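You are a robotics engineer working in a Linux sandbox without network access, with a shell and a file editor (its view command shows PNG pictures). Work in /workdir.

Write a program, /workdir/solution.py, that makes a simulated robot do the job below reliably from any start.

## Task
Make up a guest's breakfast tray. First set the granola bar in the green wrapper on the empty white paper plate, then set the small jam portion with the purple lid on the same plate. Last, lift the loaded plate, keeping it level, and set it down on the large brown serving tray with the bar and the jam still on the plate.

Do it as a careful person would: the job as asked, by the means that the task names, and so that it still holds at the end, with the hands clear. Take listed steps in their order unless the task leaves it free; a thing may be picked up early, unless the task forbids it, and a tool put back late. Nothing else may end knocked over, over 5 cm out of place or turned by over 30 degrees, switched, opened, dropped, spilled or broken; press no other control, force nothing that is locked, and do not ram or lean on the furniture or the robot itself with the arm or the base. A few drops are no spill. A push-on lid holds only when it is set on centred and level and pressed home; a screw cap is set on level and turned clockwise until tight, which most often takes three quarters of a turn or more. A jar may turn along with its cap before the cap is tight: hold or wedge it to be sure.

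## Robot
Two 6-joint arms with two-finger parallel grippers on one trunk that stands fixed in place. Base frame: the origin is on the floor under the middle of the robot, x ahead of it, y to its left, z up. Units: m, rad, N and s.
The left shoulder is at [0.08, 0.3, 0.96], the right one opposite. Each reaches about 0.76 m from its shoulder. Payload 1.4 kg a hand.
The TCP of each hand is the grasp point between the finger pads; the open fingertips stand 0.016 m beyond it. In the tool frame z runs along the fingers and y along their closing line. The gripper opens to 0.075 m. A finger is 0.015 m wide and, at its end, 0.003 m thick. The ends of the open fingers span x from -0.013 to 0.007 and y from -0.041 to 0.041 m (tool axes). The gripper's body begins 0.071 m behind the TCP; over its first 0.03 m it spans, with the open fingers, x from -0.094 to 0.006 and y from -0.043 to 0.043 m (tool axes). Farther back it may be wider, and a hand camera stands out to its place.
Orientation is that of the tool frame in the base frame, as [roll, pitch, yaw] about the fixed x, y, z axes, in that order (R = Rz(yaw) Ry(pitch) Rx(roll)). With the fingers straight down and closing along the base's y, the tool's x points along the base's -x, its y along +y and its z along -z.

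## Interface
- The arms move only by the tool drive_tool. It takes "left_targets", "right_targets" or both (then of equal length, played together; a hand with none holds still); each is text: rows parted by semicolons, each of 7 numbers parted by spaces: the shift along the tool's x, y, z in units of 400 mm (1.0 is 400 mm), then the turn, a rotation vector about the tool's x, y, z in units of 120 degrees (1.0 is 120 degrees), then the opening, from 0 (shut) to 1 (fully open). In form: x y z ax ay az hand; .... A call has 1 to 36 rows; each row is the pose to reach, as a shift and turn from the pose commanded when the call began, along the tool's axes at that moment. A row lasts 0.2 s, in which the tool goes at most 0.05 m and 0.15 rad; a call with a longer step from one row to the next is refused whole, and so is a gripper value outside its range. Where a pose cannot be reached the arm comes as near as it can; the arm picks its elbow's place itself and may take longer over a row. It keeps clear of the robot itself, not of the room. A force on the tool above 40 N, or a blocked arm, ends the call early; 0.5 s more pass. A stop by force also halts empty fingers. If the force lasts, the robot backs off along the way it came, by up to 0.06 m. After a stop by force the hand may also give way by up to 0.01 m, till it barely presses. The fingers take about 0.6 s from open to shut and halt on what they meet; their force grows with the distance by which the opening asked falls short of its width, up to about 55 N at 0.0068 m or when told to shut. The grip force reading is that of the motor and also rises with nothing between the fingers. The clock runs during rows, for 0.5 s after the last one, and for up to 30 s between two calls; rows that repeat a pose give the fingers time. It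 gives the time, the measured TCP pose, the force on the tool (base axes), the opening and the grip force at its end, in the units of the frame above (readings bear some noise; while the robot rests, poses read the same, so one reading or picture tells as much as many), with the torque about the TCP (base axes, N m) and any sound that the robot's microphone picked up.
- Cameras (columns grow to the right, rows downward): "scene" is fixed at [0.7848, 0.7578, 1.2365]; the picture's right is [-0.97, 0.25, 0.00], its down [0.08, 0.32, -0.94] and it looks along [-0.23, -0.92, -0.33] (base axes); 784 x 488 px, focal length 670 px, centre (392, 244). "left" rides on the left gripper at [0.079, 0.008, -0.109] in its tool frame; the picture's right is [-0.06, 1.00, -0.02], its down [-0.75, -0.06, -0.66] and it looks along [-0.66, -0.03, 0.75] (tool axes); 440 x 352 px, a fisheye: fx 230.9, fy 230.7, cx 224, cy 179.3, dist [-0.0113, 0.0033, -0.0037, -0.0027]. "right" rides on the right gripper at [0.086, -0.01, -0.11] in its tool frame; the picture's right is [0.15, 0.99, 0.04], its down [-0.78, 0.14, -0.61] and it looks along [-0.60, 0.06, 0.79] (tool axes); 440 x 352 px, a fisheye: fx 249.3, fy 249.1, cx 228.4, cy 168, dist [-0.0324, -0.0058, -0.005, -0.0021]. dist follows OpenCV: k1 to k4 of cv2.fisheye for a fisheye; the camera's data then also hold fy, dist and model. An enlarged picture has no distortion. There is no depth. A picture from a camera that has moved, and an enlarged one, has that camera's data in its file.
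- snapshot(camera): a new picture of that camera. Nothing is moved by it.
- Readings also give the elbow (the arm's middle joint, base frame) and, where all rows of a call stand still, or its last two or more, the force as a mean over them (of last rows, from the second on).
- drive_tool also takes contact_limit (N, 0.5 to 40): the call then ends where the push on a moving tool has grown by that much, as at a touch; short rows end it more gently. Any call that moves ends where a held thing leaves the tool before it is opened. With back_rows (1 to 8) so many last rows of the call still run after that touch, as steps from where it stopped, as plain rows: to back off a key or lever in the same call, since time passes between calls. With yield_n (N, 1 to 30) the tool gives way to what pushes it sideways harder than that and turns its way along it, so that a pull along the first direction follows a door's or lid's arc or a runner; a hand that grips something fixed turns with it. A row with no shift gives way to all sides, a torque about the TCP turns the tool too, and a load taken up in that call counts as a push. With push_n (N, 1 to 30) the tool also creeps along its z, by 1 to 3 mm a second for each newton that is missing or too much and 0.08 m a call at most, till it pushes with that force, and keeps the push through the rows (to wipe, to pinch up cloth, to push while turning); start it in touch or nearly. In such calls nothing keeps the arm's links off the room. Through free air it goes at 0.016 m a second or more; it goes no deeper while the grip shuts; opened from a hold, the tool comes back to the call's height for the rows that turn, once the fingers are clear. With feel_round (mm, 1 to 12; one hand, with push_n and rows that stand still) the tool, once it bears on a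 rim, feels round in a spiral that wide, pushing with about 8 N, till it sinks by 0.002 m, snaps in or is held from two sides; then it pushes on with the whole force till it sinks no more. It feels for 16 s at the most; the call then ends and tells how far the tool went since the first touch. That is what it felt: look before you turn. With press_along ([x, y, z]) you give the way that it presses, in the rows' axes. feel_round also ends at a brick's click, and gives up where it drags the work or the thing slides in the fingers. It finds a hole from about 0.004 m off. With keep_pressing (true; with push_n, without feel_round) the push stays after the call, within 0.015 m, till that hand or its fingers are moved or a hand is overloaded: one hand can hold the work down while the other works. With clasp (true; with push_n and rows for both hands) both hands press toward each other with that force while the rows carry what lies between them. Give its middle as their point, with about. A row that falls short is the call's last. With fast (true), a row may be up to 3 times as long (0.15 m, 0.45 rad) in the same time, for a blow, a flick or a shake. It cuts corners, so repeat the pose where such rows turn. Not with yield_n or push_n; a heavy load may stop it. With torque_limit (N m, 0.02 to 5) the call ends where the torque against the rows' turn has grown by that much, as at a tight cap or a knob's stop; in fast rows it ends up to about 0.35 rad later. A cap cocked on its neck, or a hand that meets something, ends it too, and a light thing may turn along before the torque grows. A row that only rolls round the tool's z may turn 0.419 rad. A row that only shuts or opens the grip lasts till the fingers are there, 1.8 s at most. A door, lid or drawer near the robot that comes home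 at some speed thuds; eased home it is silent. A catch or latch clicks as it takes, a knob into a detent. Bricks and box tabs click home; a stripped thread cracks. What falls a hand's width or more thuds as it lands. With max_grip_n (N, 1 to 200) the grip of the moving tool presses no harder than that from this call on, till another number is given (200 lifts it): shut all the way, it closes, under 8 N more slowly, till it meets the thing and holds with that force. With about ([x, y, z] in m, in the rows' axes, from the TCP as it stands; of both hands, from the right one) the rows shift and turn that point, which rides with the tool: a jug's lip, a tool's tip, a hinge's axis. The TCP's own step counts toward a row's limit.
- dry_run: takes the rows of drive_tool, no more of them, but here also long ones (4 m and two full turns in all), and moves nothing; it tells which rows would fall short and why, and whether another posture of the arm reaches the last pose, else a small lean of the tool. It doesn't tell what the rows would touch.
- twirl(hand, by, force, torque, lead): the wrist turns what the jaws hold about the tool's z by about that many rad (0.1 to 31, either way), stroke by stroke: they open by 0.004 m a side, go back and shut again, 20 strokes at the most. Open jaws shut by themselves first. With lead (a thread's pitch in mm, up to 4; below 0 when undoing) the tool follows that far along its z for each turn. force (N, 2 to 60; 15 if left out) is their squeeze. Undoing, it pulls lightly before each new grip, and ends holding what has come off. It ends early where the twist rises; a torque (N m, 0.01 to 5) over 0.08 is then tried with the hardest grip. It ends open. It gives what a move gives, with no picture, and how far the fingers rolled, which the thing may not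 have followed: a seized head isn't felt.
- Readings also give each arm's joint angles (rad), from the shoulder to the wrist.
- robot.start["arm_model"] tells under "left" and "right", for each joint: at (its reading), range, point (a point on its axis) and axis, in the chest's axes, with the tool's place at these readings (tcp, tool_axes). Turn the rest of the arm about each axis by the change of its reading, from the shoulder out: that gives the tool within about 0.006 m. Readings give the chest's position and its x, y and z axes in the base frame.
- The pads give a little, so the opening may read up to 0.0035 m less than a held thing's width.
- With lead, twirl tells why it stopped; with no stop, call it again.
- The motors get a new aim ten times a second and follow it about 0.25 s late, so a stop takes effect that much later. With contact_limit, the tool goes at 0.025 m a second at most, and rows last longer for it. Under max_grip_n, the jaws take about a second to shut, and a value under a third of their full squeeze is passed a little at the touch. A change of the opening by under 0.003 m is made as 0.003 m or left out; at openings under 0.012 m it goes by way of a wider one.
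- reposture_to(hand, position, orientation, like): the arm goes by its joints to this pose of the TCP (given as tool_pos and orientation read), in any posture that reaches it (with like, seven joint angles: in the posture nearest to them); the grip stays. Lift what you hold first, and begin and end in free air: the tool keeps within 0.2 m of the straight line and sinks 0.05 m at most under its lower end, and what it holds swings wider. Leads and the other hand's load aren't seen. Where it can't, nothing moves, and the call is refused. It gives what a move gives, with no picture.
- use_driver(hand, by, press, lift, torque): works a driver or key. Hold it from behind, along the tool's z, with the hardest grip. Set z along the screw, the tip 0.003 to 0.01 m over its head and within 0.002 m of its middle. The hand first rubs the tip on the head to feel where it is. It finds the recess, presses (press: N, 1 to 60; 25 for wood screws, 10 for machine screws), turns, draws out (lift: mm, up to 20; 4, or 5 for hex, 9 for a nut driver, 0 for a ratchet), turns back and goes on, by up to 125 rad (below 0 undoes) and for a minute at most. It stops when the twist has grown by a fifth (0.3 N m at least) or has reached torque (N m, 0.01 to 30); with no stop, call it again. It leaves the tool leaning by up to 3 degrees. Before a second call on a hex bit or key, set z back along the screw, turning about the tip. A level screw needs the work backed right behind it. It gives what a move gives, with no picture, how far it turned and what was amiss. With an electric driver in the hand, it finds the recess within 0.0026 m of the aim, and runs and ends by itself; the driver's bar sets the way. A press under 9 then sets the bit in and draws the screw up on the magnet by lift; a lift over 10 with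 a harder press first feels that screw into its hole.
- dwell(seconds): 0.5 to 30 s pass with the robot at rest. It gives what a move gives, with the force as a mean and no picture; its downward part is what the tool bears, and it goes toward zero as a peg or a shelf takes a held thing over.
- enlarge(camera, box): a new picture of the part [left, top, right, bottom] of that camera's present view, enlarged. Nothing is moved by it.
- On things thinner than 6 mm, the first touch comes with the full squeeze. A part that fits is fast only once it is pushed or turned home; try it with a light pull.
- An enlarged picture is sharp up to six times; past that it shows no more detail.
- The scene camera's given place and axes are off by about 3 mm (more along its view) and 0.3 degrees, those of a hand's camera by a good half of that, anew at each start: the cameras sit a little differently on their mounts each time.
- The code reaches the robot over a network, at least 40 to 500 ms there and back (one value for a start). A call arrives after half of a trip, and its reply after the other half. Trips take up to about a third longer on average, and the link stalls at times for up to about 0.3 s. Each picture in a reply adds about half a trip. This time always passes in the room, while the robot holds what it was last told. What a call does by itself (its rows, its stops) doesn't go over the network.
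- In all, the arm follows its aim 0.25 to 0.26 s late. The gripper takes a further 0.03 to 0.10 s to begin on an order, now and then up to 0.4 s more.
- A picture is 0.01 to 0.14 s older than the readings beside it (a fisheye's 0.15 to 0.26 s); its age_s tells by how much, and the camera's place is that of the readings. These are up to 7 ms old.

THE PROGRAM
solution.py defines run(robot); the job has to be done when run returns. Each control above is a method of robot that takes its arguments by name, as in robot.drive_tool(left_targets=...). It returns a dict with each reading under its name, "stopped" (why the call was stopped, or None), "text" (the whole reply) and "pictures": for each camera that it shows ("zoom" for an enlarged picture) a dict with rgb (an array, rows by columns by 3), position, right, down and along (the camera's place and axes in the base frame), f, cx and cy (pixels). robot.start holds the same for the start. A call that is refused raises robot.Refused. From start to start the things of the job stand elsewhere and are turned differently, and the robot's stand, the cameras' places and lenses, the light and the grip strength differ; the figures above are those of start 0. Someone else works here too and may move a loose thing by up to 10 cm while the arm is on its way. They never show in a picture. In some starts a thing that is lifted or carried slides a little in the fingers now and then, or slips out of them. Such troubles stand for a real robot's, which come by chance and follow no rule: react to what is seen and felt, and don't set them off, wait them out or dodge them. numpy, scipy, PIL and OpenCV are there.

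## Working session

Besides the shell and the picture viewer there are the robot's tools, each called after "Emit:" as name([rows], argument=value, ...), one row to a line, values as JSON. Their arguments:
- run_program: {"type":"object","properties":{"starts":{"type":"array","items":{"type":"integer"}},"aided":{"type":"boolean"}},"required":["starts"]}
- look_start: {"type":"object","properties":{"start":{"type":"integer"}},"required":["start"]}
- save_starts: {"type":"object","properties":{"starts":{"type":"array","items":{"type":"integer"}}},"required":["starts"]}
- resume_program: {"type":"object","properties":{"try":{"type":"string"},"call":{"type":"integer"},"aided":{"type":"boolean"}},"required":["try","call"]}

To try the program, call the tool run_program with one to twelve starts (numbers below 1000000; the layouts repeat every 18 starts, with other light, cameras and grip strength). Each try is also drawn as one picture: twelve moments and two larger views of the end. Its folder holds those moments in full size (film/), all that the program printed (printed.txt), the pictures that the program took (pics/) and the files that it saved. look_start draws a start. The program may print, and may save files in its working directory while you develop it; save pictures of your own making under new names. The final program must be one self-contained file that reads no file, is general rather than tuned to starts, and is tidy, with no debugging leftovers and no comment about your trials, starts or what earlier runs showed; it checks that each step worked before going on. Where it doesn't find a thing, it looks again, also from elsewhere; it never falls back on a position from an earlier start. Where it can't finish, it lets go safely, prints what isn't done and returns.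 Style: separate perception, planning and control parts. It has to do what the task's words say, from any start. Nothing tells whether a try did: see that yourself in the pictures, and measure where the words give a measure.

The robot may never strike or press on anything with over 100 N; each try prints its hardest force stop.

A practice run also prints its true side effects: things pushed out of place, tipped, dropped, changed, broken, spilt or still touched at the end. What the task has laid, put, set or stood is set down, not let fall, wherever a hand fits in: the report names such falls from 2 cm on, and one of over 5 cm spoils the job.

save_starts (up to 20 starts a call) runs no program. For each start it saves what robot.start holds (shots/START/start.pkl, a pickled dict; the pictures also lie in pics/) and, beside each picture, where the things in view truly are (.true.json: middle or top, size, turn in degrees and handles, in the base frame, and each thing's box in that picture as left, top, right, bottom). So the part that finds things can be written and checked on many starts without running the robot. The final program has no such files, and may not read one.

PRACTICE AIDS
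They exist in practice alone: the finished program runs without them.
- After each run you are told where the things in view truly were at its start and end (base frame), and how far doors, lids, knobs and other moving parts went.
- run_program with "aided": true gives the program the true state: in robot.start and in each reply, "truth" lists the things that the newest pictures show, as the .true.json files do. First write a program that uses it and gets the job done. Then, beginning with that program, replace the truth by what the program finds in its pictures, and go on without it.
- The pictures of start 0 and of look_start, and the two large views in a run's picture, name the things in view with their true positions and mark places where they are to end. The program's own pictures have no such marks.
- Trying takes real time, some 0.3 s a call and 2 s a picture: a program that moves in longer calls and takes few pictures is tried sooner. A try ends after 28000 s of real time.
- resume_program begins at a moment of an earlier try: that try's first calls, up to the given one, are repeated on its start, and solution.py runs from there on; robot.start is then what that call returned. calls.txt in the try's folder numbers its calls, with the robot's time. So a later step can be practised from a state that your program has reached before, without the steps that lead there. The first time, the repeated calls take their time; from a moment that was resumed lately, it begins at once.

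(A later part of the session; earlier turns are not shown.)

Emit:
run_program(starts=[312,313,314,315,316,317,318,319,320,321,322,323])

```text
start 312: the program ran to its end; ended at 201 s after 114 calls; force stops 0; side effects: none; picture: runs/091_start312/film.png
truly, at the start (base frame, m): granola bar middle [0.543, 0.289, 0.869], turned 173.0 degrees; paper plate middle [0.553, 0.086, 0.87], turned -5.0 degrees; jam portion middle [0.664, 0.33, 0.868], turned -116.0 degrees; serving tray middle [0.68, -0.353, 0.87], turned 14.0 degrees; upper cutlery drawer middle [0.713, -0.412, 0.651], slid to 0.0 (shut 0.0, open 0.42)
truly, at the end (base frame, m): granola bar middle [0.677, -0.341, 0.883], turned 144.0 degrees; paper plate middle [0.691, -0.321, 0.878], turned -15.0 degrees; jam portion middle [0.715, -0.295, 0.882], turned -134.0 degrees; serving tray middle [0.68, -0.353, 0.87], turned 14.0 degrees
truly, parts that move: upper cutlery drawer slides from 0 (shut) to 420 (open) mm: 0 at the start, 0 to 0 on the way, 0 at the end; crockery cupboard door turns from 0 (shut) to 100 (open) degrees: 0 at the start, 0 to 0 on the way, 0 at the end
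Done: the plate stands on the tray with the granola bar and the jam on it.

start 313: the program ran to its end; ended at 185 s after 113 calls; force stops 0; side effects: none; picture: runs/091_start313/film.png
truly, at the start (base frame, m): granola bar middle [0.59, 0.297, 0.867], turned 114.0 degrees; paper plate middle [0.625, 0.01, 0.868], turned 100.0 degrees; jam portion middle [0.633, 0.18, 0.866], turned -114.0 degrees; serving tray middle [0.73, -0.358, 0.868], turned 90.0 degrees; upper cutlery drawer middle [0.72, -0.507, 0.649], slid to 0.0 (shut 0.0, open 0.42)
truly, at the end (base frame, m): granola bar middle [0.708, -0.352, 0.881], turned 87.0 degrees; paper plate middle [0.733, -0.359, 0.876], turned 46.0 degrees; jam portion middle [0.774, -0.338, 0.88], turned 170.0 degrees; serving tray middle [0.729, -0.358, 0.868], turned 90.0 degrees; plastic cup middle [0.819, 0.412, 0.904], turned 28.0 degrees
truly, parts that move: upper cutlery drawer slides from 0 (shut) to 420 (open) mm: 0 at the start, 0 to 0 on the way, 0 at the end; crockery cupboard door turns from 0 (shut) to 100 (open) degrees: 14.7 at the start, 14.7 to 14.7 on the way, 14.7 at the end
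Done: the plate stands on the tray with the granola bar and the jam on it.

start 314: the program ran to its end; ended at 173 s after 120 calls; force stops 0; side effects: none; picture: runs/091_start314/film.png
truly, at the start (base frame, m): granola bar middle [0.515, 0.358, 0.875], turned -109.0 degrees; paper plate middle [0.578, 0.138, 0.876], turned -171.0 degrees; jam portion middle [0.585, 0.383, 0.875], turned -1.0 degrees; serving tray middle [0.727, -0.167, 0.876], turned -174.0 degrees; upper cutlery drawer middle [0.67, -0.387, 0.658], slid to 0.0837 (shut 0.0, open 0.42); plastic fork middle [0.709, -0.239, 0.627], turned -83.0 degrees; plastic fork middle [0.735, -0.237, 0.627], turned -83.0 degrees; plastic fork tray middle [0.735, -0.236, 0.633], turned -84.0 degrees; plastic fork middle [0.727, -0.399, 0.627], turned -83.0 degrees; plastic fork middle [0.693, -0.081, 0.627], turned -83.0 degrees; plastic fork middle [0.762, -0.233, 0.627], turned -83.0 degrees
truly, at the end (base frame, m): granola bar middle [0.717, -0.185, 0.889], turned 137.0 degrees; paper plate middle [0.731, -0.167, 0.884], turned 174.0 degrees; jam portion middle [0.768, -0.159, 0.888], turned -149.0 degrees; serving tray middle [0.727, -0.167, 0.876], turned -174.0 degrees; plastic cup middle [0.794, 0.512, 0.911], turned 37.0 degrees
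truly, parts that move: upper cutlery drawer slides from 0 (shut) to 420 (open) mm: 83.7 at the start, 83.7 to 83.7 on the way, 83.7 at the end; crockery cupboard door turns from 0 (shut) to 100 (open) degrees: 0 at the start, 0 to 0 on the way, 0 at the end
Done: the plate stands on the tray with the granola bar and the jam on it.

start 315: the program ran to its end; ended at 160 s after 108 calls; force stops 0; side effects: none; picture: runs/091_start315/film.png
truly, at the start (base frame, m): granola bar middle [0.678, 0.293, 0.866], turned -61.0 degrees; paper plate middle [0.548, 0.037, 0.866], turned 9.0 degrees; jam portion middle [0.554, 0.334, 0.865], turned 75.0 degrees; serving tray middle [0.616, -0.345, 0.867], turned -66.0 degrees; upper cutlery drawer middle [0.644, -0.497, 0.648], slid to 0.0 (shut 0.0, open 0.42)
truly, at the end (base frame, m): granola bar middle [0.597, -0.363, 0.879], turned -73.0 degrees; paper plate middle [0.615, -0.345, 0.874], turned -31.0 degrees; jam portion middle [0.652, -0.333, 0.878], turned -23.0 degrees; serving tray middle [0.616, -0.345, 0.867], turned -66.0 degrees; plastic cup middle [0.775, 0.467, 0.902], turned 31.0 degrees; upper cutlery drawer middle [0.644, -0.497, 0.648], slid to 0.0 (shut 0.0, open 0.42)
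truly, parts that move: upper cutlery drawer slides from 0 (shut) to 420 (open) mm: 0 at the start, 0 to 0 on the way, 0 at the end; crockery cupboard door turns from 0 (shut) to 100 (open) degrees: 0 at the start, 0 to 0 on the way, 0 at the end
Done: the plate stands on the tray with the granola bar and the jam on it.

start 316: the program ran to its end; ended at 172 s after 116 calls; force stops 0; side effects: none; picture: runs/091_start316/film.png
truly, at the start (base frame, m): granola bar middle [0.523, 0.32, 0.869], turned 95.0 degrees; paper plate middle [0.532, 0.009, 0.87], turned 1.0 degrees; jam portion middle [0.524, 0.189, 0.868], turned -114.0 degrees; serving tray middle [0.692, -0.327, 0.87], turned 78.0 degrees; upper cutlery drawer middle [0.671, -0.501, 0.652], slid to 0.0 (shut 0.0, open 0.42)
truly, at the end (base frame, m): granola bar middle [0.664, -0.334, 0.883], turned 85.0 degrees; paper plate middle [0.694, -0.336, 0.878], turned -69.0 degrees; jam portion middle [0.722, -0.345, 0.882], turned 169.0 degrees; serving tray middle [0.692, -0.327, 0.87], turned 78.0 degrees; plastic cup middle [0.762, 0.443, 0.906], turned 40.0 degrees
truly, parts that move: upper cutlery drawer slides from 0 (shut) to 420 (open) mm: 0 at the start, 0 to 0 on the way, 0 at the end; crockery cupboard door turns from 0 (shut) to 100 (open) degrees: 0 at the start, 0 to 0 on the way, 0 at the end
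Done: the plate stands on the tray with the granola bar and the jam on it.

start 317: the program ran to its end; ended at 191 s after 104 calls; force stops 0; side effects: none; picture: runs/091_start317/film.png
truly, at the start (base frame, m): granola bar middle [0.653, 0.269, 0.883], turned 35.0 degrees; paper plate middle [0.597, -0.031, 0.883], turned 172.0 degrees; jam portion middle [0.581, 0.127, 0.881], turned -84.0 degrees; serving tray middle [0.699, -0.378, 0.884], turned -79.0 degrees; crockery cupboard door middle [0.562, 0.192, 0.49], turned to 0.0 degrees (shut 0.0, open 100.0); upper cutlery drawer middle [0.698, -0.538, 0.665], slid to 0.0 (shut 0.0, open 0.42)
truly, at the end (base frame, m): granola bar middle [0.692, -0.373, 0.896], turned -79.0 degrees; paper plate middle [0.716, -0.379, 0.891], turned 129.0 degrees; jam portion middle [0.745, -0.352, 0.895], turned 174.0 degrees; serving tray middle [0.699, -0.378, 0.884], turned -79.0 degrees; plastic cup middle [0.892, 0.356, 0.92], turned 71.0 degrees
truly, parts that move: crockery cupboard door turns from 0 (shut) to 100 (open) degrees: 0 at the start, 0 to 0 on the way, 0 at the end; upper cutlery drawer slides from 0 (shut) to 420 (open) mm: 0 at the start, 0 to 0 on the way, 0 at the end
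Done: the plate stands on the tray with the granola bar and the jam on it.

start 318: the program ran to its end; ended at 160 s after 119 calls; force stops 0; side effects: none; picture: runs/091_start318/film.png
truly, at the start (base frame, m): granola bar middle [0.62, 0.213, 0.88], turned 31.0 degrees; paper plate middle [0.54, -0.074, 0.881], turned -19.0 degrees; jam portion middle [0.598, 0.079, 0.879], turned -147.0 degrees; serving tray middle [0.578, -0.497, 0.881], turned -92.0 degrees; upper cutlery drawer middle [0.601, -0.593, 0.662], slid to 0.0 (shut 0.0, open 0.42); crockery cupboard door middle [0.523, 0.146, 0.488], turned to 0.0 degrees (shut 0.0, open 100.0)
truly, at the end (base frame, m): granola bar middle [0.616, -0.486, 0.894], turned -86.0 degrees; paper plate middle [0.589, -0.491, 0.889], turned -73.0 degrees; jam portion middle [0.554, -0.484, 0.892], turned -158.0 degrees; serving tray middle [0.578, -0.497, 0.881], turned -92.0 degrees; plastic cup middle [0.859, 0.333, 0.915], turned 71.0 degrees; upper cutlery drawer middle [0.601, -0.593, 0.662], slid to 0.0 (shut 0.0, open 0.42)
truly, parts that move: upper cutlery drawer slides from 0 (shut) to 420 (open) mm: 0 at the start, 0 to 0 on the way, 0 at the end; crockery cupboard door turns from 0 (shut) to 100 (open) degrees: 0 at the start, 0 to 0 on the way, 0 at the end
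Done: the plate stands on the tray with the granola bar and the jam on it.

start 319: the program ran to its end; ended at 202 s after 120 calls; force stops 0; side effects: none; picture: runs/091_start319/film.png
truly, at the start (base frame, m): granola bar middle [0.68, 0.302, 0.882], turned 128.0 degrees; paper plate middle [0.584, 0.091, 0.882], turned 10.0 degrees; jam portion middle [0.558, 0.26, 0.881], turned -14.0 degrees; serving tray middle [0.701, -0.235, 0.883], turned 94.0 degrees; crockery cupboard door middle [0.445, 0.267, 0.49], turned to 16.9 degrees (shut 0.0, open 100.0); upper cutlery drawer middle [0.75, -0.424, 0.664], slid to 0.0 (shut 0.0, open 0.42)
truly, at the end (base frame, m): granola bar middle [0.726, -0.231, 0.897], turned 105.0 degrees; paper plate middle [0.692, -0.224, 0.89], turned -46.0 degrees; jam portion middle [0.662, -0.223, 0.894], turned -153.0 degrees; serving tray middle [0.701, -0.235, 0.883], turned 94.0 degrees; plastic cup middle [0.83, 0.461, 0.918], turned 56.0 degrees
truly, parts that move: crockery cupboard door turns from 0 (shut) to 100 (open) degrees: 16.9 at the start, 16.9 to 16.9 on the way, 16.9 at the end; upper cutlery drawer slides from 0 (shut) to 420 (open) mm: 0 at the start, 0 to 0 on the way, 0 at the end
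Done: the plate stands on the tray with the granola bar and the jam on it.

start 320: the program ran to its end; ended at 233 s after 130 calls; force stops 0; side effects: none; picture: runs/091_start320/film.png
truly, at the start (base frame, m): granola bar middle [0.6, 0.286, 0.876], turned -178.0 degrees; paper plate middle [0.583, -0.004, 0.876], turned -106.0 degrees; jam portion middle [0.568, 0.206, 0.874], turned -121.0 degrees; serving tray middle [0.725, -0.353, 0.877], turned -104.0 degrees; upper cutlery drawer middle [0.671, -0.489, 0.658], slid to 0.0 (shut 0.0, open 0.42); crockery cupboard door middle [0.545, 0.243, 0.483], turned to 0.0 degrees (shut 0.0, open 100.0)
truly, at the end (base frame, m): granola bar middle [0.743, -0.323, 0.889], turned 137.0 degrees; paper plate middle [0.728, -0.349, 0.884], turned -125.0 degrees; jam portion middle [0.699, -0.36, 0.888], turned -117.0 degrees; serving tray middle [0.725, -0.353, 0.877], turned -104.0 degrees; plastic cup middle [0.833, 0.486, 0.915], turned 37.0 degrees
truly, parts that move: upper cutlery drawer slides from 0 (shut) to 420 (open) mm: 0 at the start, 0 to 0 on the way, 0 at the end; crockery cupboard door turns from 0 (shut) to 100 (open) degrees: 0 at the start, 0 to 0 on the way, 0 at the end
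Done: the plate stands on the tray with the granola bar and the jam on it.

start 321: the program ran to its end; ended at 184 s after 132 calls; force stops 0; side effects: none; picture: runs/091_start321/film.png
truly, at the start (base frame, m): granola bar middle [0.624, 0.203, 0.878], turned -142.0 degrees; paper plate middle [0.621, 0.02, 0.878], turned 12.0 degrees; jam portion middle [0.724, 0.186, 0.876], turned 83.0 degrees; serving tray middle [0.729, -0.314, 0.879], turned -81.0 degrees; upper cutlery drawer middle [0.666, -0.495, 0.66], slid to 0.0498 (shut 0.0, open 0.42); plastic fork tray middle [0.755, -0.357, 0.636], turned -93.0 degrees
truly, at the end (base frame, m): granola bar middle [0.712, -0.334, 0.891], turned 103.0 degrees; paper plate middle [0.738, -0.326, 0.886], turned -41.0 degrees; jam portion middle [0.765, -0.329, 0.89], turned -9.0 degrees; serving tray middle [0.729, -0.314, 0.879], turned -81.0 degrees
truly, parts that move: upper cutlery drawer slides from 0 (shut) to 420 (open) mm: 49.8 at the start, 49.8 to 49.8 on the way, 49.8 at the end; crockery cupboard door turns from 0 (shut) to 100 (open) degrees: 0 at the start, 0 to 0 on the way, 0 at the end
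Done: the plate stands on the tray with the granola bar and the jam on it.

start 322: the program ran to its end; ended at 203 s after 126 calls; force stops 0; side effects: none; picture: runs/091_start322/film.png
truly, at the start (base frame, m): granola bar middle [0.591, 0.404, 0.881], turned 103.0 degrees; paper plate middle [0.598, 0.04, 0.881], turned -6.0 degrees; jam portion middle [0.688, 0.201, 0.88], turned 95.0 degrees; serving tray middle [0.738, -0.285, 0.882], turned 96.0 degrees
truly, at the end (base frame, m): granola bar middle [0.725, -0.29, 0.894], turned 106.0 degrees; paper plate middle [0.74, -0.285, 0.889], turned -60.0 degrees; jam portion middle [0.776, -0.276, 0.893], turned -5.0 degrees; serving tray middle [0.738, -0.285, 0.882], turned 96.0 degrees; plastic cup middle [0.817, 0.425, 0.92], turned 66.0 degrees
truly, parts that move: upper cutlery drawer slides from 0 (shut) to 420 (open) mm: 0 at the start, 0 to 0 on the way, 0 at the end
Done: the plate stands on the tray with the granola bar and the jam on it.

start 323: the program ran to its end; ended at 162 s after 120 calls; force stops 0; side effects: none; picture: runs/091_start323/film.png
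truly, at the start (base frame, m): granola bar middle [0.581, 0.39, 0.865], turned -42.0 degrees; paper plate middle [0.633, 0.096, 0.865], turned -1.0 degrees; jam portion middle [0.574, 0.288, 0.864], turned 25.0 degrees; serving tray middle [0.755, -0.33, 0.866], turned 178.0 degrees
truly, at the end (base frame, m): granola bar middle [0.748, -0.34, 0.878], turned -42.0 degrees; paper plate middle [0.764, -0.324, 0.873], turned -22.0 degrees; jam portion middle [0.774, -0.3, 0.877], turned 26.0 degrees; serving tray middle [0.755, -0.33, 0.866], turned 178.0 degrees
truly, parts that move: crockery cupboard door turns from 0 (shut) to 100 (open) degrees: 13.5 at the start, 13.5 to 13.5 on the way, 13.5 at the end; upper cutlery drawer slides from 0 (shut) to 420 (open) mm: 0 at the start, 0 to 0 on the way, 0 at the end
Done: the plate stands on the tray with the granola bar and the jam on it.
```

View /workdir/runs/091_start319/film.png

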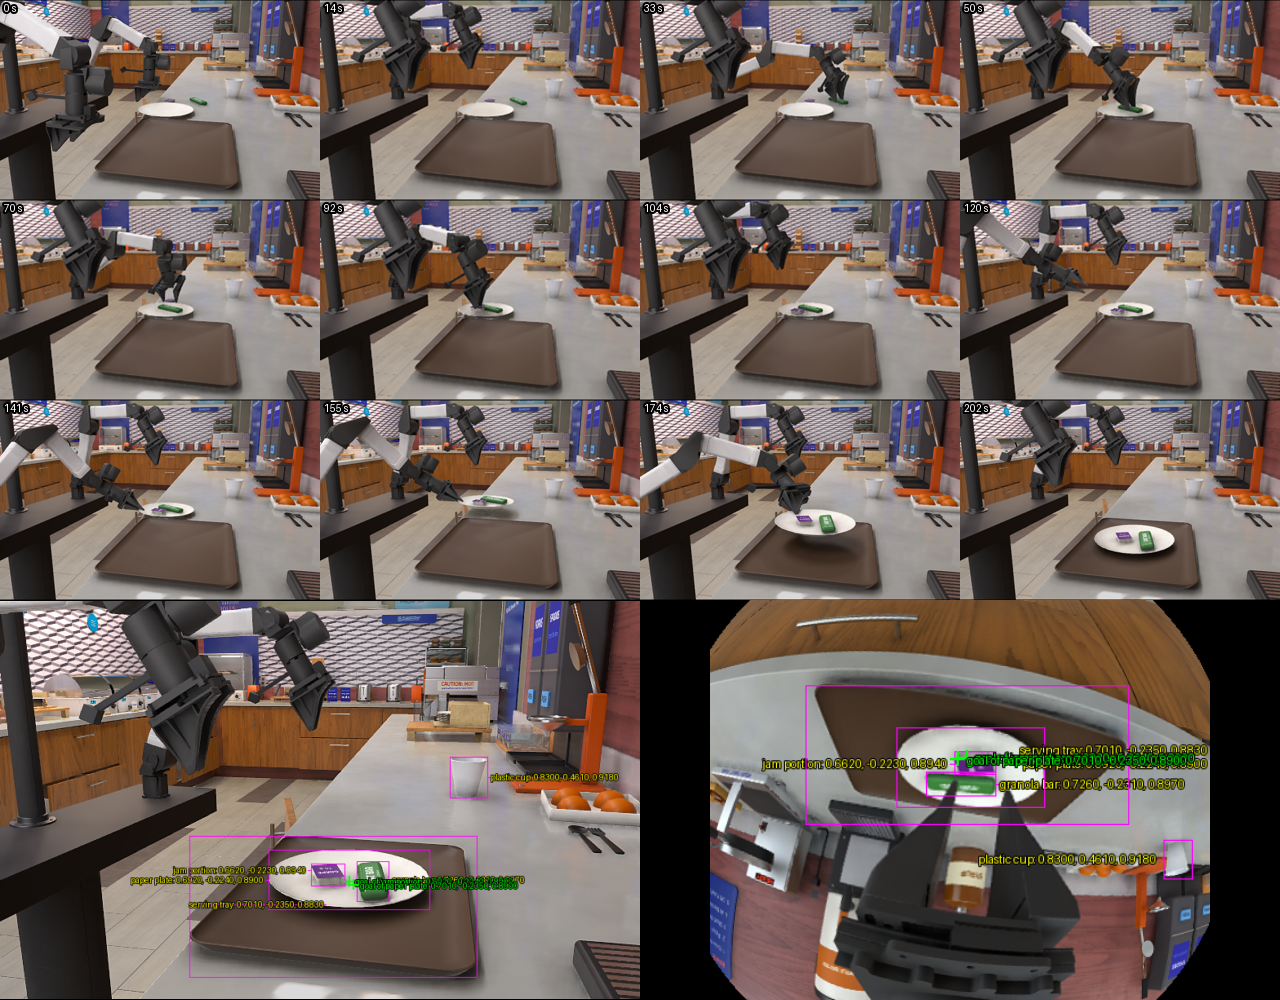

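Emit:
run_program(starts=[324,325,326,327,328,329,330,331,332,333,334,335])

```text
start 324: the program ran to its end; ended at 178 s after 111 calls; force stops 0; side effects: none; picture: runs/092_start324/film.png
truly, at the start (base frame, m): granola bar middle [0.638, 0.21, 0.872], turned -77.0 degrees; paper plate middle [0.537, 0.028, 0.873], turned -17.0 degrees; jam portion middle [0.503, 0.225, 0.871], turned -74.0 degrees; serving tray middle [0.705, -0.324, 0.873], turned -102.0 degrees; plastic cup middle [0.748, 0.445, 0.911], turned 29.0 degrees; upper cutlery drawer middle [0.679, -0.481, 0.654], slid to 0.0 (shut 0.0, open 0.42); crockery cupboard door middle [0.487, 0.238, 0.48], turned to 0.0 degrees (shut 0.0, open 100.0)
truly, at the end (base frame, m): granola bar middle [0.73, -0.312, 0.886], turned -58.0 degrees; paper plate middle [0.706, -0.322, 0.881], turned -39.0 degrees; jam portion middle [0.684, -0.337, 0.884], turned -136.0 degrees; serving tray middle [0.705, -0.324, 0.873], turned -102.0 degrees; plastic cup middle [0.748, 0.445, 0.911], turned 29.0 degrees
truly, parts that move: upper cutlery drawer slides from 0 (shut) to 420 (open) mm: 0 at the start, 0 to 0 on the way, 0 at the end; crockery cupboard door turns from 0 (shut) to 100 (open) degrees: 0 at the start, 0 to 0 on the way, 0 at the end
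Done: the plate stands on the tray with the granola bar and the jam on it.

start 325: the program ran to its end; ended at 197 s after 110 calls; force stops 0; side effects: none; picture: runs/092_start325/film.png
truly, at the start (base frame, m): granola bar middle [0.531, 0.408, 0.871], turned -58.0 degrees; paper plate middle [0.603, 0.091, 0.872], turned 1.0 degrees; jam portion middle [0.61, 0.313, 0.87], turned 151.0 degrees; serving tray middle [0.745, -0.249, 0.872], turned -97.0 degrees
truly, at the end (base frame, m): granola bar middle [0.724, -0.268, 0.885], turned -40.0 degrees; paper plate middle [0.739, -0.243, 0.88], turned -11.0 degrees; jam portion middle [0.766, -0.226, 0.884], turned 43.0 degrees; serving tray middle [0.745, -0.249, 0.872], turned -97.0 degrees
truly, parts that move: crockery cupboard door turns from 0 (shut) to 100 (open) degrees: 0 at the start, 0 to 0 on the way, 0 at the end; upper cutlery drawer slides from 0 (shut) to 420 (open) mm: 0 at the start, 0 to 0 on the way, 0 at the end
Done: the plate stands on the tray with the granola bar and the jam on it.

start 326: the program ran to its end; ended at 173 s after 111 calls; force stops 0; side effects: none; picture: runs/092_start326/film.png
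truly, at the start (base frame, m): granola bar middle [0.642, 0.194, 0.868], turned 125.0 degrees; paper plate middle [0.635, -0.051, 0.869], turned 11.0 degrees; jam portion middle [0.672, 0.099, 0.867], turned -32.0 degrees; serving tray middle [0.739, -0.441, 0.869], turned -92.0 degrees
truly, at the end (base frame, m): granola bar middle [0.719, -0.43, 0.882], turned 79.0 degrees; paper plate middle [0.74, -0.438, 0.877], turned -49.0 degrees; jam portion middle [0.785, -0.412, 0.881], turned -126.0 degrees; serving tray middle [0.739, -0.441, 0.869], turned -92.0 degrees
truly, parts that move: crockery cupboard door turns from 0 (shut) to 100 (open) degrees: 0 at the start, 0 to 0 on the way, 0 at the end; upper cutlery drawer slides from 0 (shut) to 420 (open) mm: 0 at the start, 0 to 0 on the way, 0 at the end
Done: the plate stands on the tray with the granola bar and the jam on it.

start 327: the program ran to its end; ended at 160 s after 119 calls; force stops 0; side effects: none; picture: runs/092_start327/film.png
truly, at the start (base frame, m): granola bar middle [0.631, 0.41, 0.877], turned 173.0 degrees; paper plate middle [0.595, 0.055, 0.878], turned 12.0 degrees; jam portion middle [0.621, 0.313, 0.877], turned -135.0 degrees; serving tray middle [0.638, -0.36, 0.878], turned 94.0 degrees; upper cutlery drawer middle [0.72, -0.456, 0.659], slid to 0.0 (shut 0.0, open 0.42)
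truly, at the end (base frame, m): granola bar middle [0.621, -0.385, 0.891], turned 135.0 degrees; paper plate middle [0.648, -0.365, 0.886], turned -9.0 degrees; jam portion middle [0.662, -0.347, 0.89], turned -151.0 degrees; serving tray middle [0.638, -0.36, 0.878], turned 94.0 degrees
truly, parts that move: upper cutlery drawer slides from 0 (shut) to 420 (open) mm: 0 at the start, 0 to 0 on the way, 0 at the end; crockery cupboard door turns from 0 (shut) to 100 (open) degrees: 16.4 at the start, 16.4 to 16.4 on the way, 16.4 at the end
Done: the plate stands on the tray with the granola bar and the jam on it.

start 328: the program ran to its end; ended at 207 s after 118 calls; force stops 0; side effects: none; picture: runs/092_start328/film.png
truly, at the start (base frame, m): granola bar middle [0.668, 0.303, 0.878], turned -13.0 degrees; paper plate middle [0.589, 0.036, 0.878], turned -13.0 degrees; jam portion middle [0.661, 0.185, 0.877], turned -47.0 degrees; serving tray middle [0.734, -0.331, 0.879], turned 79.0 degrees; upper cutlery drawer middle [0.713, -0.497, 0.66], slid to 0.0 (shut 0.0, open 0.42); crockery cupboard door middle [0.558, 0.23, 0.486], turned to 0.0 degrees (shut 0.0, open 100.0); plastic cup middle [0.834, 0.386, 0.913], turned 88.0 degrees
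truly, at the end (base frame, m): granola bar middle [0.714, -0.327, 0.891], turned -38.0 degrees; paper plate middle [0.731, -0.317, 0.886], turned -31.0 degrees; jam portion middle [0.746, -0.292, 0.89], turned -92.0 degrees; serving tray middle [0.734, -0.331, 0.879], turned 79.0 degrees; plastic cup middle [0.834, 0.386, 0.913], turned 88.0 degrees
truly, parts that move: upper cutlery drawer slides from 0 (shut) to 420 (open) mm: 0 at the start, 0 to 0 on the way, 0 at the end; crockery cupboard door turns from 0 (shut) to 100 (open) degrees: 0 at the start, 0 to 0 on the way, 0 at the end
Done: the plate stands on the tray with the granola bar and the jam on it.

start 329: the program ran to its end; ended at 221 s after 131 calls; force stops 0; side effects: none; picture: runs/092_start329/film.png
truly, at the start (base frame, m): granola bar middle [0.661, 0.325, 0.866], turned 39.0 degrees; paper plate middle [0.596, -0.014, 0.866], turned -13.0 degrees; jam portion middle [0.75, 0.144, 0.865], turned 117.0 degrees; serving tray middle [0.635, -0.419, 0.867], turned 12.0 degrees
truly, at the end (base frame, m): granola bar middle [0.652, -0.411, 0.879], turned -55.0 degrees; paper plate middle [0.631, -0.428, 0.874], turned -38.0 degrees; jam portion middle [0.608, -0.443, 0.879], turned 55.0 degrees; serving tray middle [0.635, -0.418, 0.867], turned 11.0 degrees; plastic cup middle [0.882, 0.336, 0.902], turned 52.0 degrees
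truly, parts that move: crockery cupboard door turns from 0 (shut) to 100 (open) degrees: 16.6 at the start, 16.6 to 16.6 on the way, 16.6 at the end; upper cutlery drawer slides from 0 (shut) to 420 (open) mm: 0 at the start, 0 to 0 on the way, 0 at the end
Done: the plate stands on the tray with the granola bar and the jam on it.

start 330: the program ran to its end; ended at 158 s after 92 calls; force stops 0; side effects: top jam tipped; picture: runs/092_start330/film.png
truly, at the start (base frame, m): granola bar middle [0.543, 0.289, 0.869], turned 173.0 degrees; paper plate middle [0.553, 0.086, 0.87], turned -5.0 degrees; jam portion middle [0.664, 0.33, 0.868], turned -116.0 degrees; serving tray middle [0.68, -0.353, 0.87], turned 14.0 degrees; upper cutlery drawer middle [0.713, -0.412, 0.651], slid to 0.0 (shut 0.0, open 0.42)
truly, at the end (base frame, m): granola bar middle [0.545, 0.065, 0.875], turned 153.0 degrees; paper plate middle [0.553, 0.086, 0.87], turned -5.0 degrees; jam portion middle [0.64, 0.323, 0.878], turned 48.0 degrees; serving tray middle [0.68, -0.353, 0.87], turned 14.0 degrees
truly, parts that move: upper cutlery drawer slides from 0 (shut) to 420 (open) mm: 0 at the start, 0 to 0 on the way, 0 at the end; crockery cupboard door turns from 0 (shut) to 100 (open) degrees: 0 at the start, 0 to 0 on the way, 0 at the end
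Stopped: cannot find the jam portion.
Not done, or not seen to be: the jam portion on the plate.
Not done, or not seen to be: the plate on the tray.

start 331: the program ran to its end; ended at 187 s after 109 calls; force stops 0; side effects: none; picture: runs/092_start331/film.png
truly, at the start (base frame, m): granola bar middle [0.59, 0.297, 0.867], turned 114.0 degrees; paper plate middle [0.625, 0.01, 0.868], turned 100.0 degrees; jam portion middle [0.633, 0.18, 0.866], turned -114.0 degrees; serving tray middle [0.729, -0.358, 0.868], turned 90.0 degrees
truly, at the end (base frame, m): granola bar middle [0.73, -0.354, 0.881], turned 87.0 degrees; paper plate middle [0.752, -0.36, 0.876], turned 46.0 degrees; jam portion middle [0.79, -0.356, 0.88], turned 154.0 degrees; serving tray middle [0.729, -0.358, 0.868], turned 90.0 degrees; plastic cup middle [0.819, 0.411, 0.904], turned 28.0 degrees
truly, parts that move: crockery cupboard door turns from 0 (shut) to 100 (open) degrees: 14.7 at the start, 14.7 to 14.7 on the way, 14.7 at the end; upper cutlery drawer slides from 0 (shut) to 420 (open) mm: 0 at the start, 0 to 0 on the way, 0 at the end; syrup pump slides from 0 (shut) to 28 (open) mm: -0 at the start, -0 to -0 on the way, -0 at the end
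Done: the plate stands on the tray with the granola bar and the jam on it.

start 332: the program ran to its end; ended at 178 s after 121 calls; force stops 0; side effects: none; picture: runs/092_start332/film.png
truly, at the start (base frame, m): granola bar middle [0.515, 0.358, 0.875], turned -109.0 degrees; paper plate middle [0.578, 0.138, 0.876], turned -171.0 degrees; jam portion middle [0.585, 0.383, 0.875], turned -1.0 degrees; serving tray middle [0.727, -0.167, 0.876], turned -174.0 degrees; upper cutlery drawer middle [0.67, -0.387, 0.658], slid to 0.0837 (shut 0.0, open 0.42); plastic fork middle [0.709, -0.239, 0.627], turned -83.0 degrees; plastic fork middle [0.735, -0.237, 0.627], turned -83.0 degrees; plastic fork tray middle [0.735, -0.236, 0.633], turned -84.0 degrees; plastic fork middle [0.727, -0.399, 0.627], turned -83.0 degrees; plastic fork middle [0.693, -0.081, 0.627], turned -83.0 degrees
truly, at the end (base frame, m): granola bar middle [0.72, -0.187, 0.889], turned 136.0 degrees; paper plate middle [0.73, -0.167, 0.884], turned 173.0 degrees; jam portion middle [0.763, -0.143, 0.888], turned -150.0 degrees; serving tray middle [0.727, -0.167, 0.876], turned -174.0 degrees; plastic cup middle [0.794, 0.512, 0.911], turned 37.0 degrees
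truly, parts that move: upper cutlery drawer slides from 0 (shut) to 420 (open) mm: 83.7 at the start, 83.7 to 83.7 on the way, 83.7 at the end; crockery cupboard door turns from 0 (shut) to 100 (open) degrees: 0 at the start, 0 to 0 on the way, 0 at the end
Done: the plate stands on the tray with the granola bar and the jam on it.

start 333: the program ran to its end; ended at 191 s after 112 calls; force stops 0; side effects: none; picture: runs/092_start333/film.png
truly, at the start (base frame, m): granola bar middle [0.678, 0.293, 0.866], turned -61.0 degrees; paper plate middle [0.548, 0.037, 0.866], turned 9.0 degrees; jam portion middle [0.554, 0.334, 0.865], turned 75.0 degrees; serving tray middle [0.616, -0.345, 0.867], turned -66.0 degrees; upper cutlery drawer middle [0.644, -0.497, 0.648], slid to 0.0 (shut 0.0, open 0.42)
truly, at the end (base frame, m): granola bar middle [0.6, -0.355, 0.879], turned -73.0 degrees; paper plate middle [0.62, -0.342, 0.874], turned -30.0 degrees; jam portion middle [0.659, -0.342, 0.878], turned -20.0 degrees; serving tray middle [0.616, -0.345, 0.867], turned -66.0 degrees; plastic cup middle [0.775, 0.467, 0.902], turned 31.0 degrees; upper cutlery drawer middle [0.644, -0.497, 0.648], slid to 0.0 (shut 0.0, open 0.42)
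truly, parts that move: upper cutlery drawer slides from 0 (shut) to 420 (open) mm: 0 at the start, 0 to 0 on the way, 0 at the end; crockery cupboard door turns from 0 (shut) to 100 (open) degrees: 0 at the start, 0 to 0 on the way, 0 at the end
Done: the plate stands on the tray with the granola bar and the jam on it.

start 334: the program ran to its end; ended at 175 s after 105 calls; force stops 0; side effects: none; picture: runs/092_start334/film.png
truly, at the start (base frame, m): granola bar middle [0.523, 0.32, 0.869], turned 95.0 degrees; paper plate middle [0.532, 0.009, 0.87], turned 1.0 degrees; jam portion middle [0.524, 0.189, 0.868], turned -114.0 degrees; serving tray middle [0.692, -0.327, 0.87], turned 78.0 degrees; upper cutlery drawer middle [0.671, -0.501, 0.652], slid to 0.0 (shut 0.0, open 0.42)
truly, at the end (base frame, m): granola bar middle [0.667, -0.345, 0.883], turned -44.0 degrees; paper plate middle [0.687, -0.324, 0.878], turned -19.0 degrees; jam portion middle [0.701, -0.299, 0.882], turned -150.0 degrees; serving tray middle [0.692, -0.327, 0.87], turned 78.0 degrees; plastic cup middle [0.762, 0.443, 0.906], turned 40.0 degrees
truly, parts that move: upper cutlery drawer slides from 0 (shut) to 420 (open) mm: 0 at the start, 0 to 0 on the way, 0 at the end; crockery cupboard door turns from 0 (shut) to 100 (open) degrees: 0 at the start, 0 to 0 on the way, 0 at the end
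Done: the plate stands on the tray with the granola bar and the jam on it.

start 335: the program ran to its end; ended at 186 s after 110 calls; force stops 0; side effects: none; picture: runs/092_start335/film.png
truly, at the start (base frame, m): granola bar middle [0.653, 0.269, 0.883], turned 35.0 degrees; paper plate middle [0.597, -0.031, 0.883], turned 172.0 degrees; jam portion middle [0.581, 0.127, 0.881], turned -84.0 degrees; serving tray middle [0.699, -0.378, 0.884], turned -79.0 degrees; upper cutlery drawer middle [0.698, -0.538, 0.665], slid to 0.0 (shut 0.0, open 0.42); crockery cupboard door middle [0.562, 0.192, 0.49], turned to 0.0 degrees (shut 0.0, open 100.0)
truly, at the end (base frame, m): granola bar middle [0.746, -0.357, 0.896], turned -56.0 degrees; paper plate middle [0.716, -0.376, 0.891], turned 130.0 degrees; jam portion middle [0.688, -0.373, 0.895], turned -137.0 degrees; serving tray middle [0.699, -0.378, 0.884], turned -79.0 degrees; plastic cup middle [0.892, 0.356, 0.92], turned 71.0 degrees
truly, parts that move: upper cutlery drawer slides from 0 (shut) to 420 (open) mm: 0 at the start, 0 to 0 on the way, 0 at the end; crockery cupboard door turns from 0 (shut) to 100 (open) degrees: 0 at the start, 0 to 0 on the way, 0 at the end
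Done: the plate stands on the tray with the granola bar and the jam on it.
```

View /workdir/runs/092_start330/film.png

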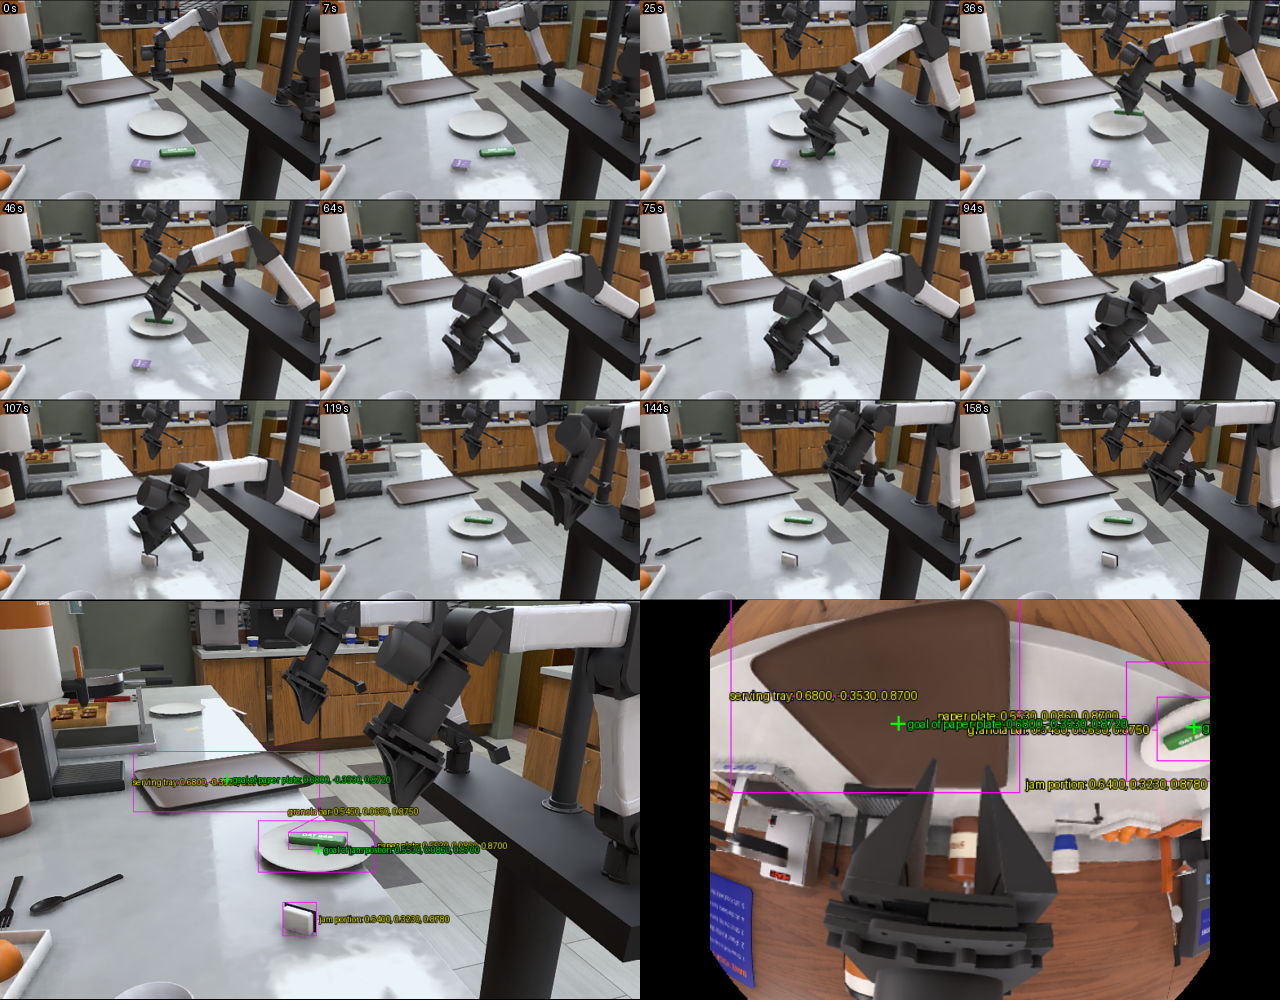

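```bash
cd /workdir/runs/092_start330; cut -c1-200 calls.txt | sed -n 28,80p; ls pics | head -80
```

```text
28 46.0 s drive_tool
29 47.0 s drive_tool
30 48.0 s drive_tool
31 49.0 s drive_tool
32 50.4 s drive_tool
33 52.2 s drive_tool
34 54.1 s drive_tool
35 54.4 s snapshot
36 58.6 s drive_tool
37 58.9 s snapshot
38 61.7 s drive_tool
39 62.7 s drive_tool
40 63.0 s snapshot
41 64.3 s drive_tool
42 65.4 s drive_tool
43 66.4 s drive_tool
44 67.5 s drive_tool
45 68.5 s drive_tool
46 69.5 s drive_tool
47 70.6 s drive_tool
48 71.6 s drive_tool
49 75.3 s drive_tool
50 78.1 s drive_tool
51 79.7 s drive_tool
52 81.2 s drive_tool
53 84.2 s drive_tool
54 84.5 s snapshot
55 88.5 s drive_tool
56 88.8 s snapshot
57 91.5 s drive_tool
58 92.5 s drive_tool
59 92.8 s snapshot
60 94.2 s drive_tool
61 95.3 s drive_tool
62 96.4 s drive_tool
63 97.4 s drive_tool
64 98.5 s drive_tool
65 99.5 s drive_tool
66 103.2 s drive_tool
67 106.8 s drive_tool
68 108.4 s drive_tool
69 109.9 s drive_tool
70 112.7 s drive_tool
71 113.0 s snapshot
72 116.0 s drive_tool
73 116.3 s snapshot
74 118.8 s drive_tool
75 119.1 s snapshot
76 124.4 s drive_tool
77 124.6 s snapshot
78 129.6 s drive_tool
79 129.9 s snapshot
80 137.1 s drive_tool
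000_left.json
000_left.png
000_right.json
000_right.png
000_scene.json
000_scene.png
001_scene.json
001_scene.png
007_left.json
007_left.png
009_left.json
009_left.png
013_left.json
013_left.png
026_left.json
026_left.png
044_left.json
044_left.png
047_left.json
047_left.png
050_left.json
050_left.png
068_left.json
068_left.png
071_left.json
071_left.png
074_left.json
074_left.png
090_left.json
090_left.png
092_left.json
092_left.png
095_left.json
095_left.png
097_left.json
097_left.png
100_left.json
100_left.png
103_left.json
103_left.png
106_right.json
106_right.png
109_right.json
109_right.png
111_right.json
111_right.png
114_right.json
114_right.png
116_right.json
116_right.png
```

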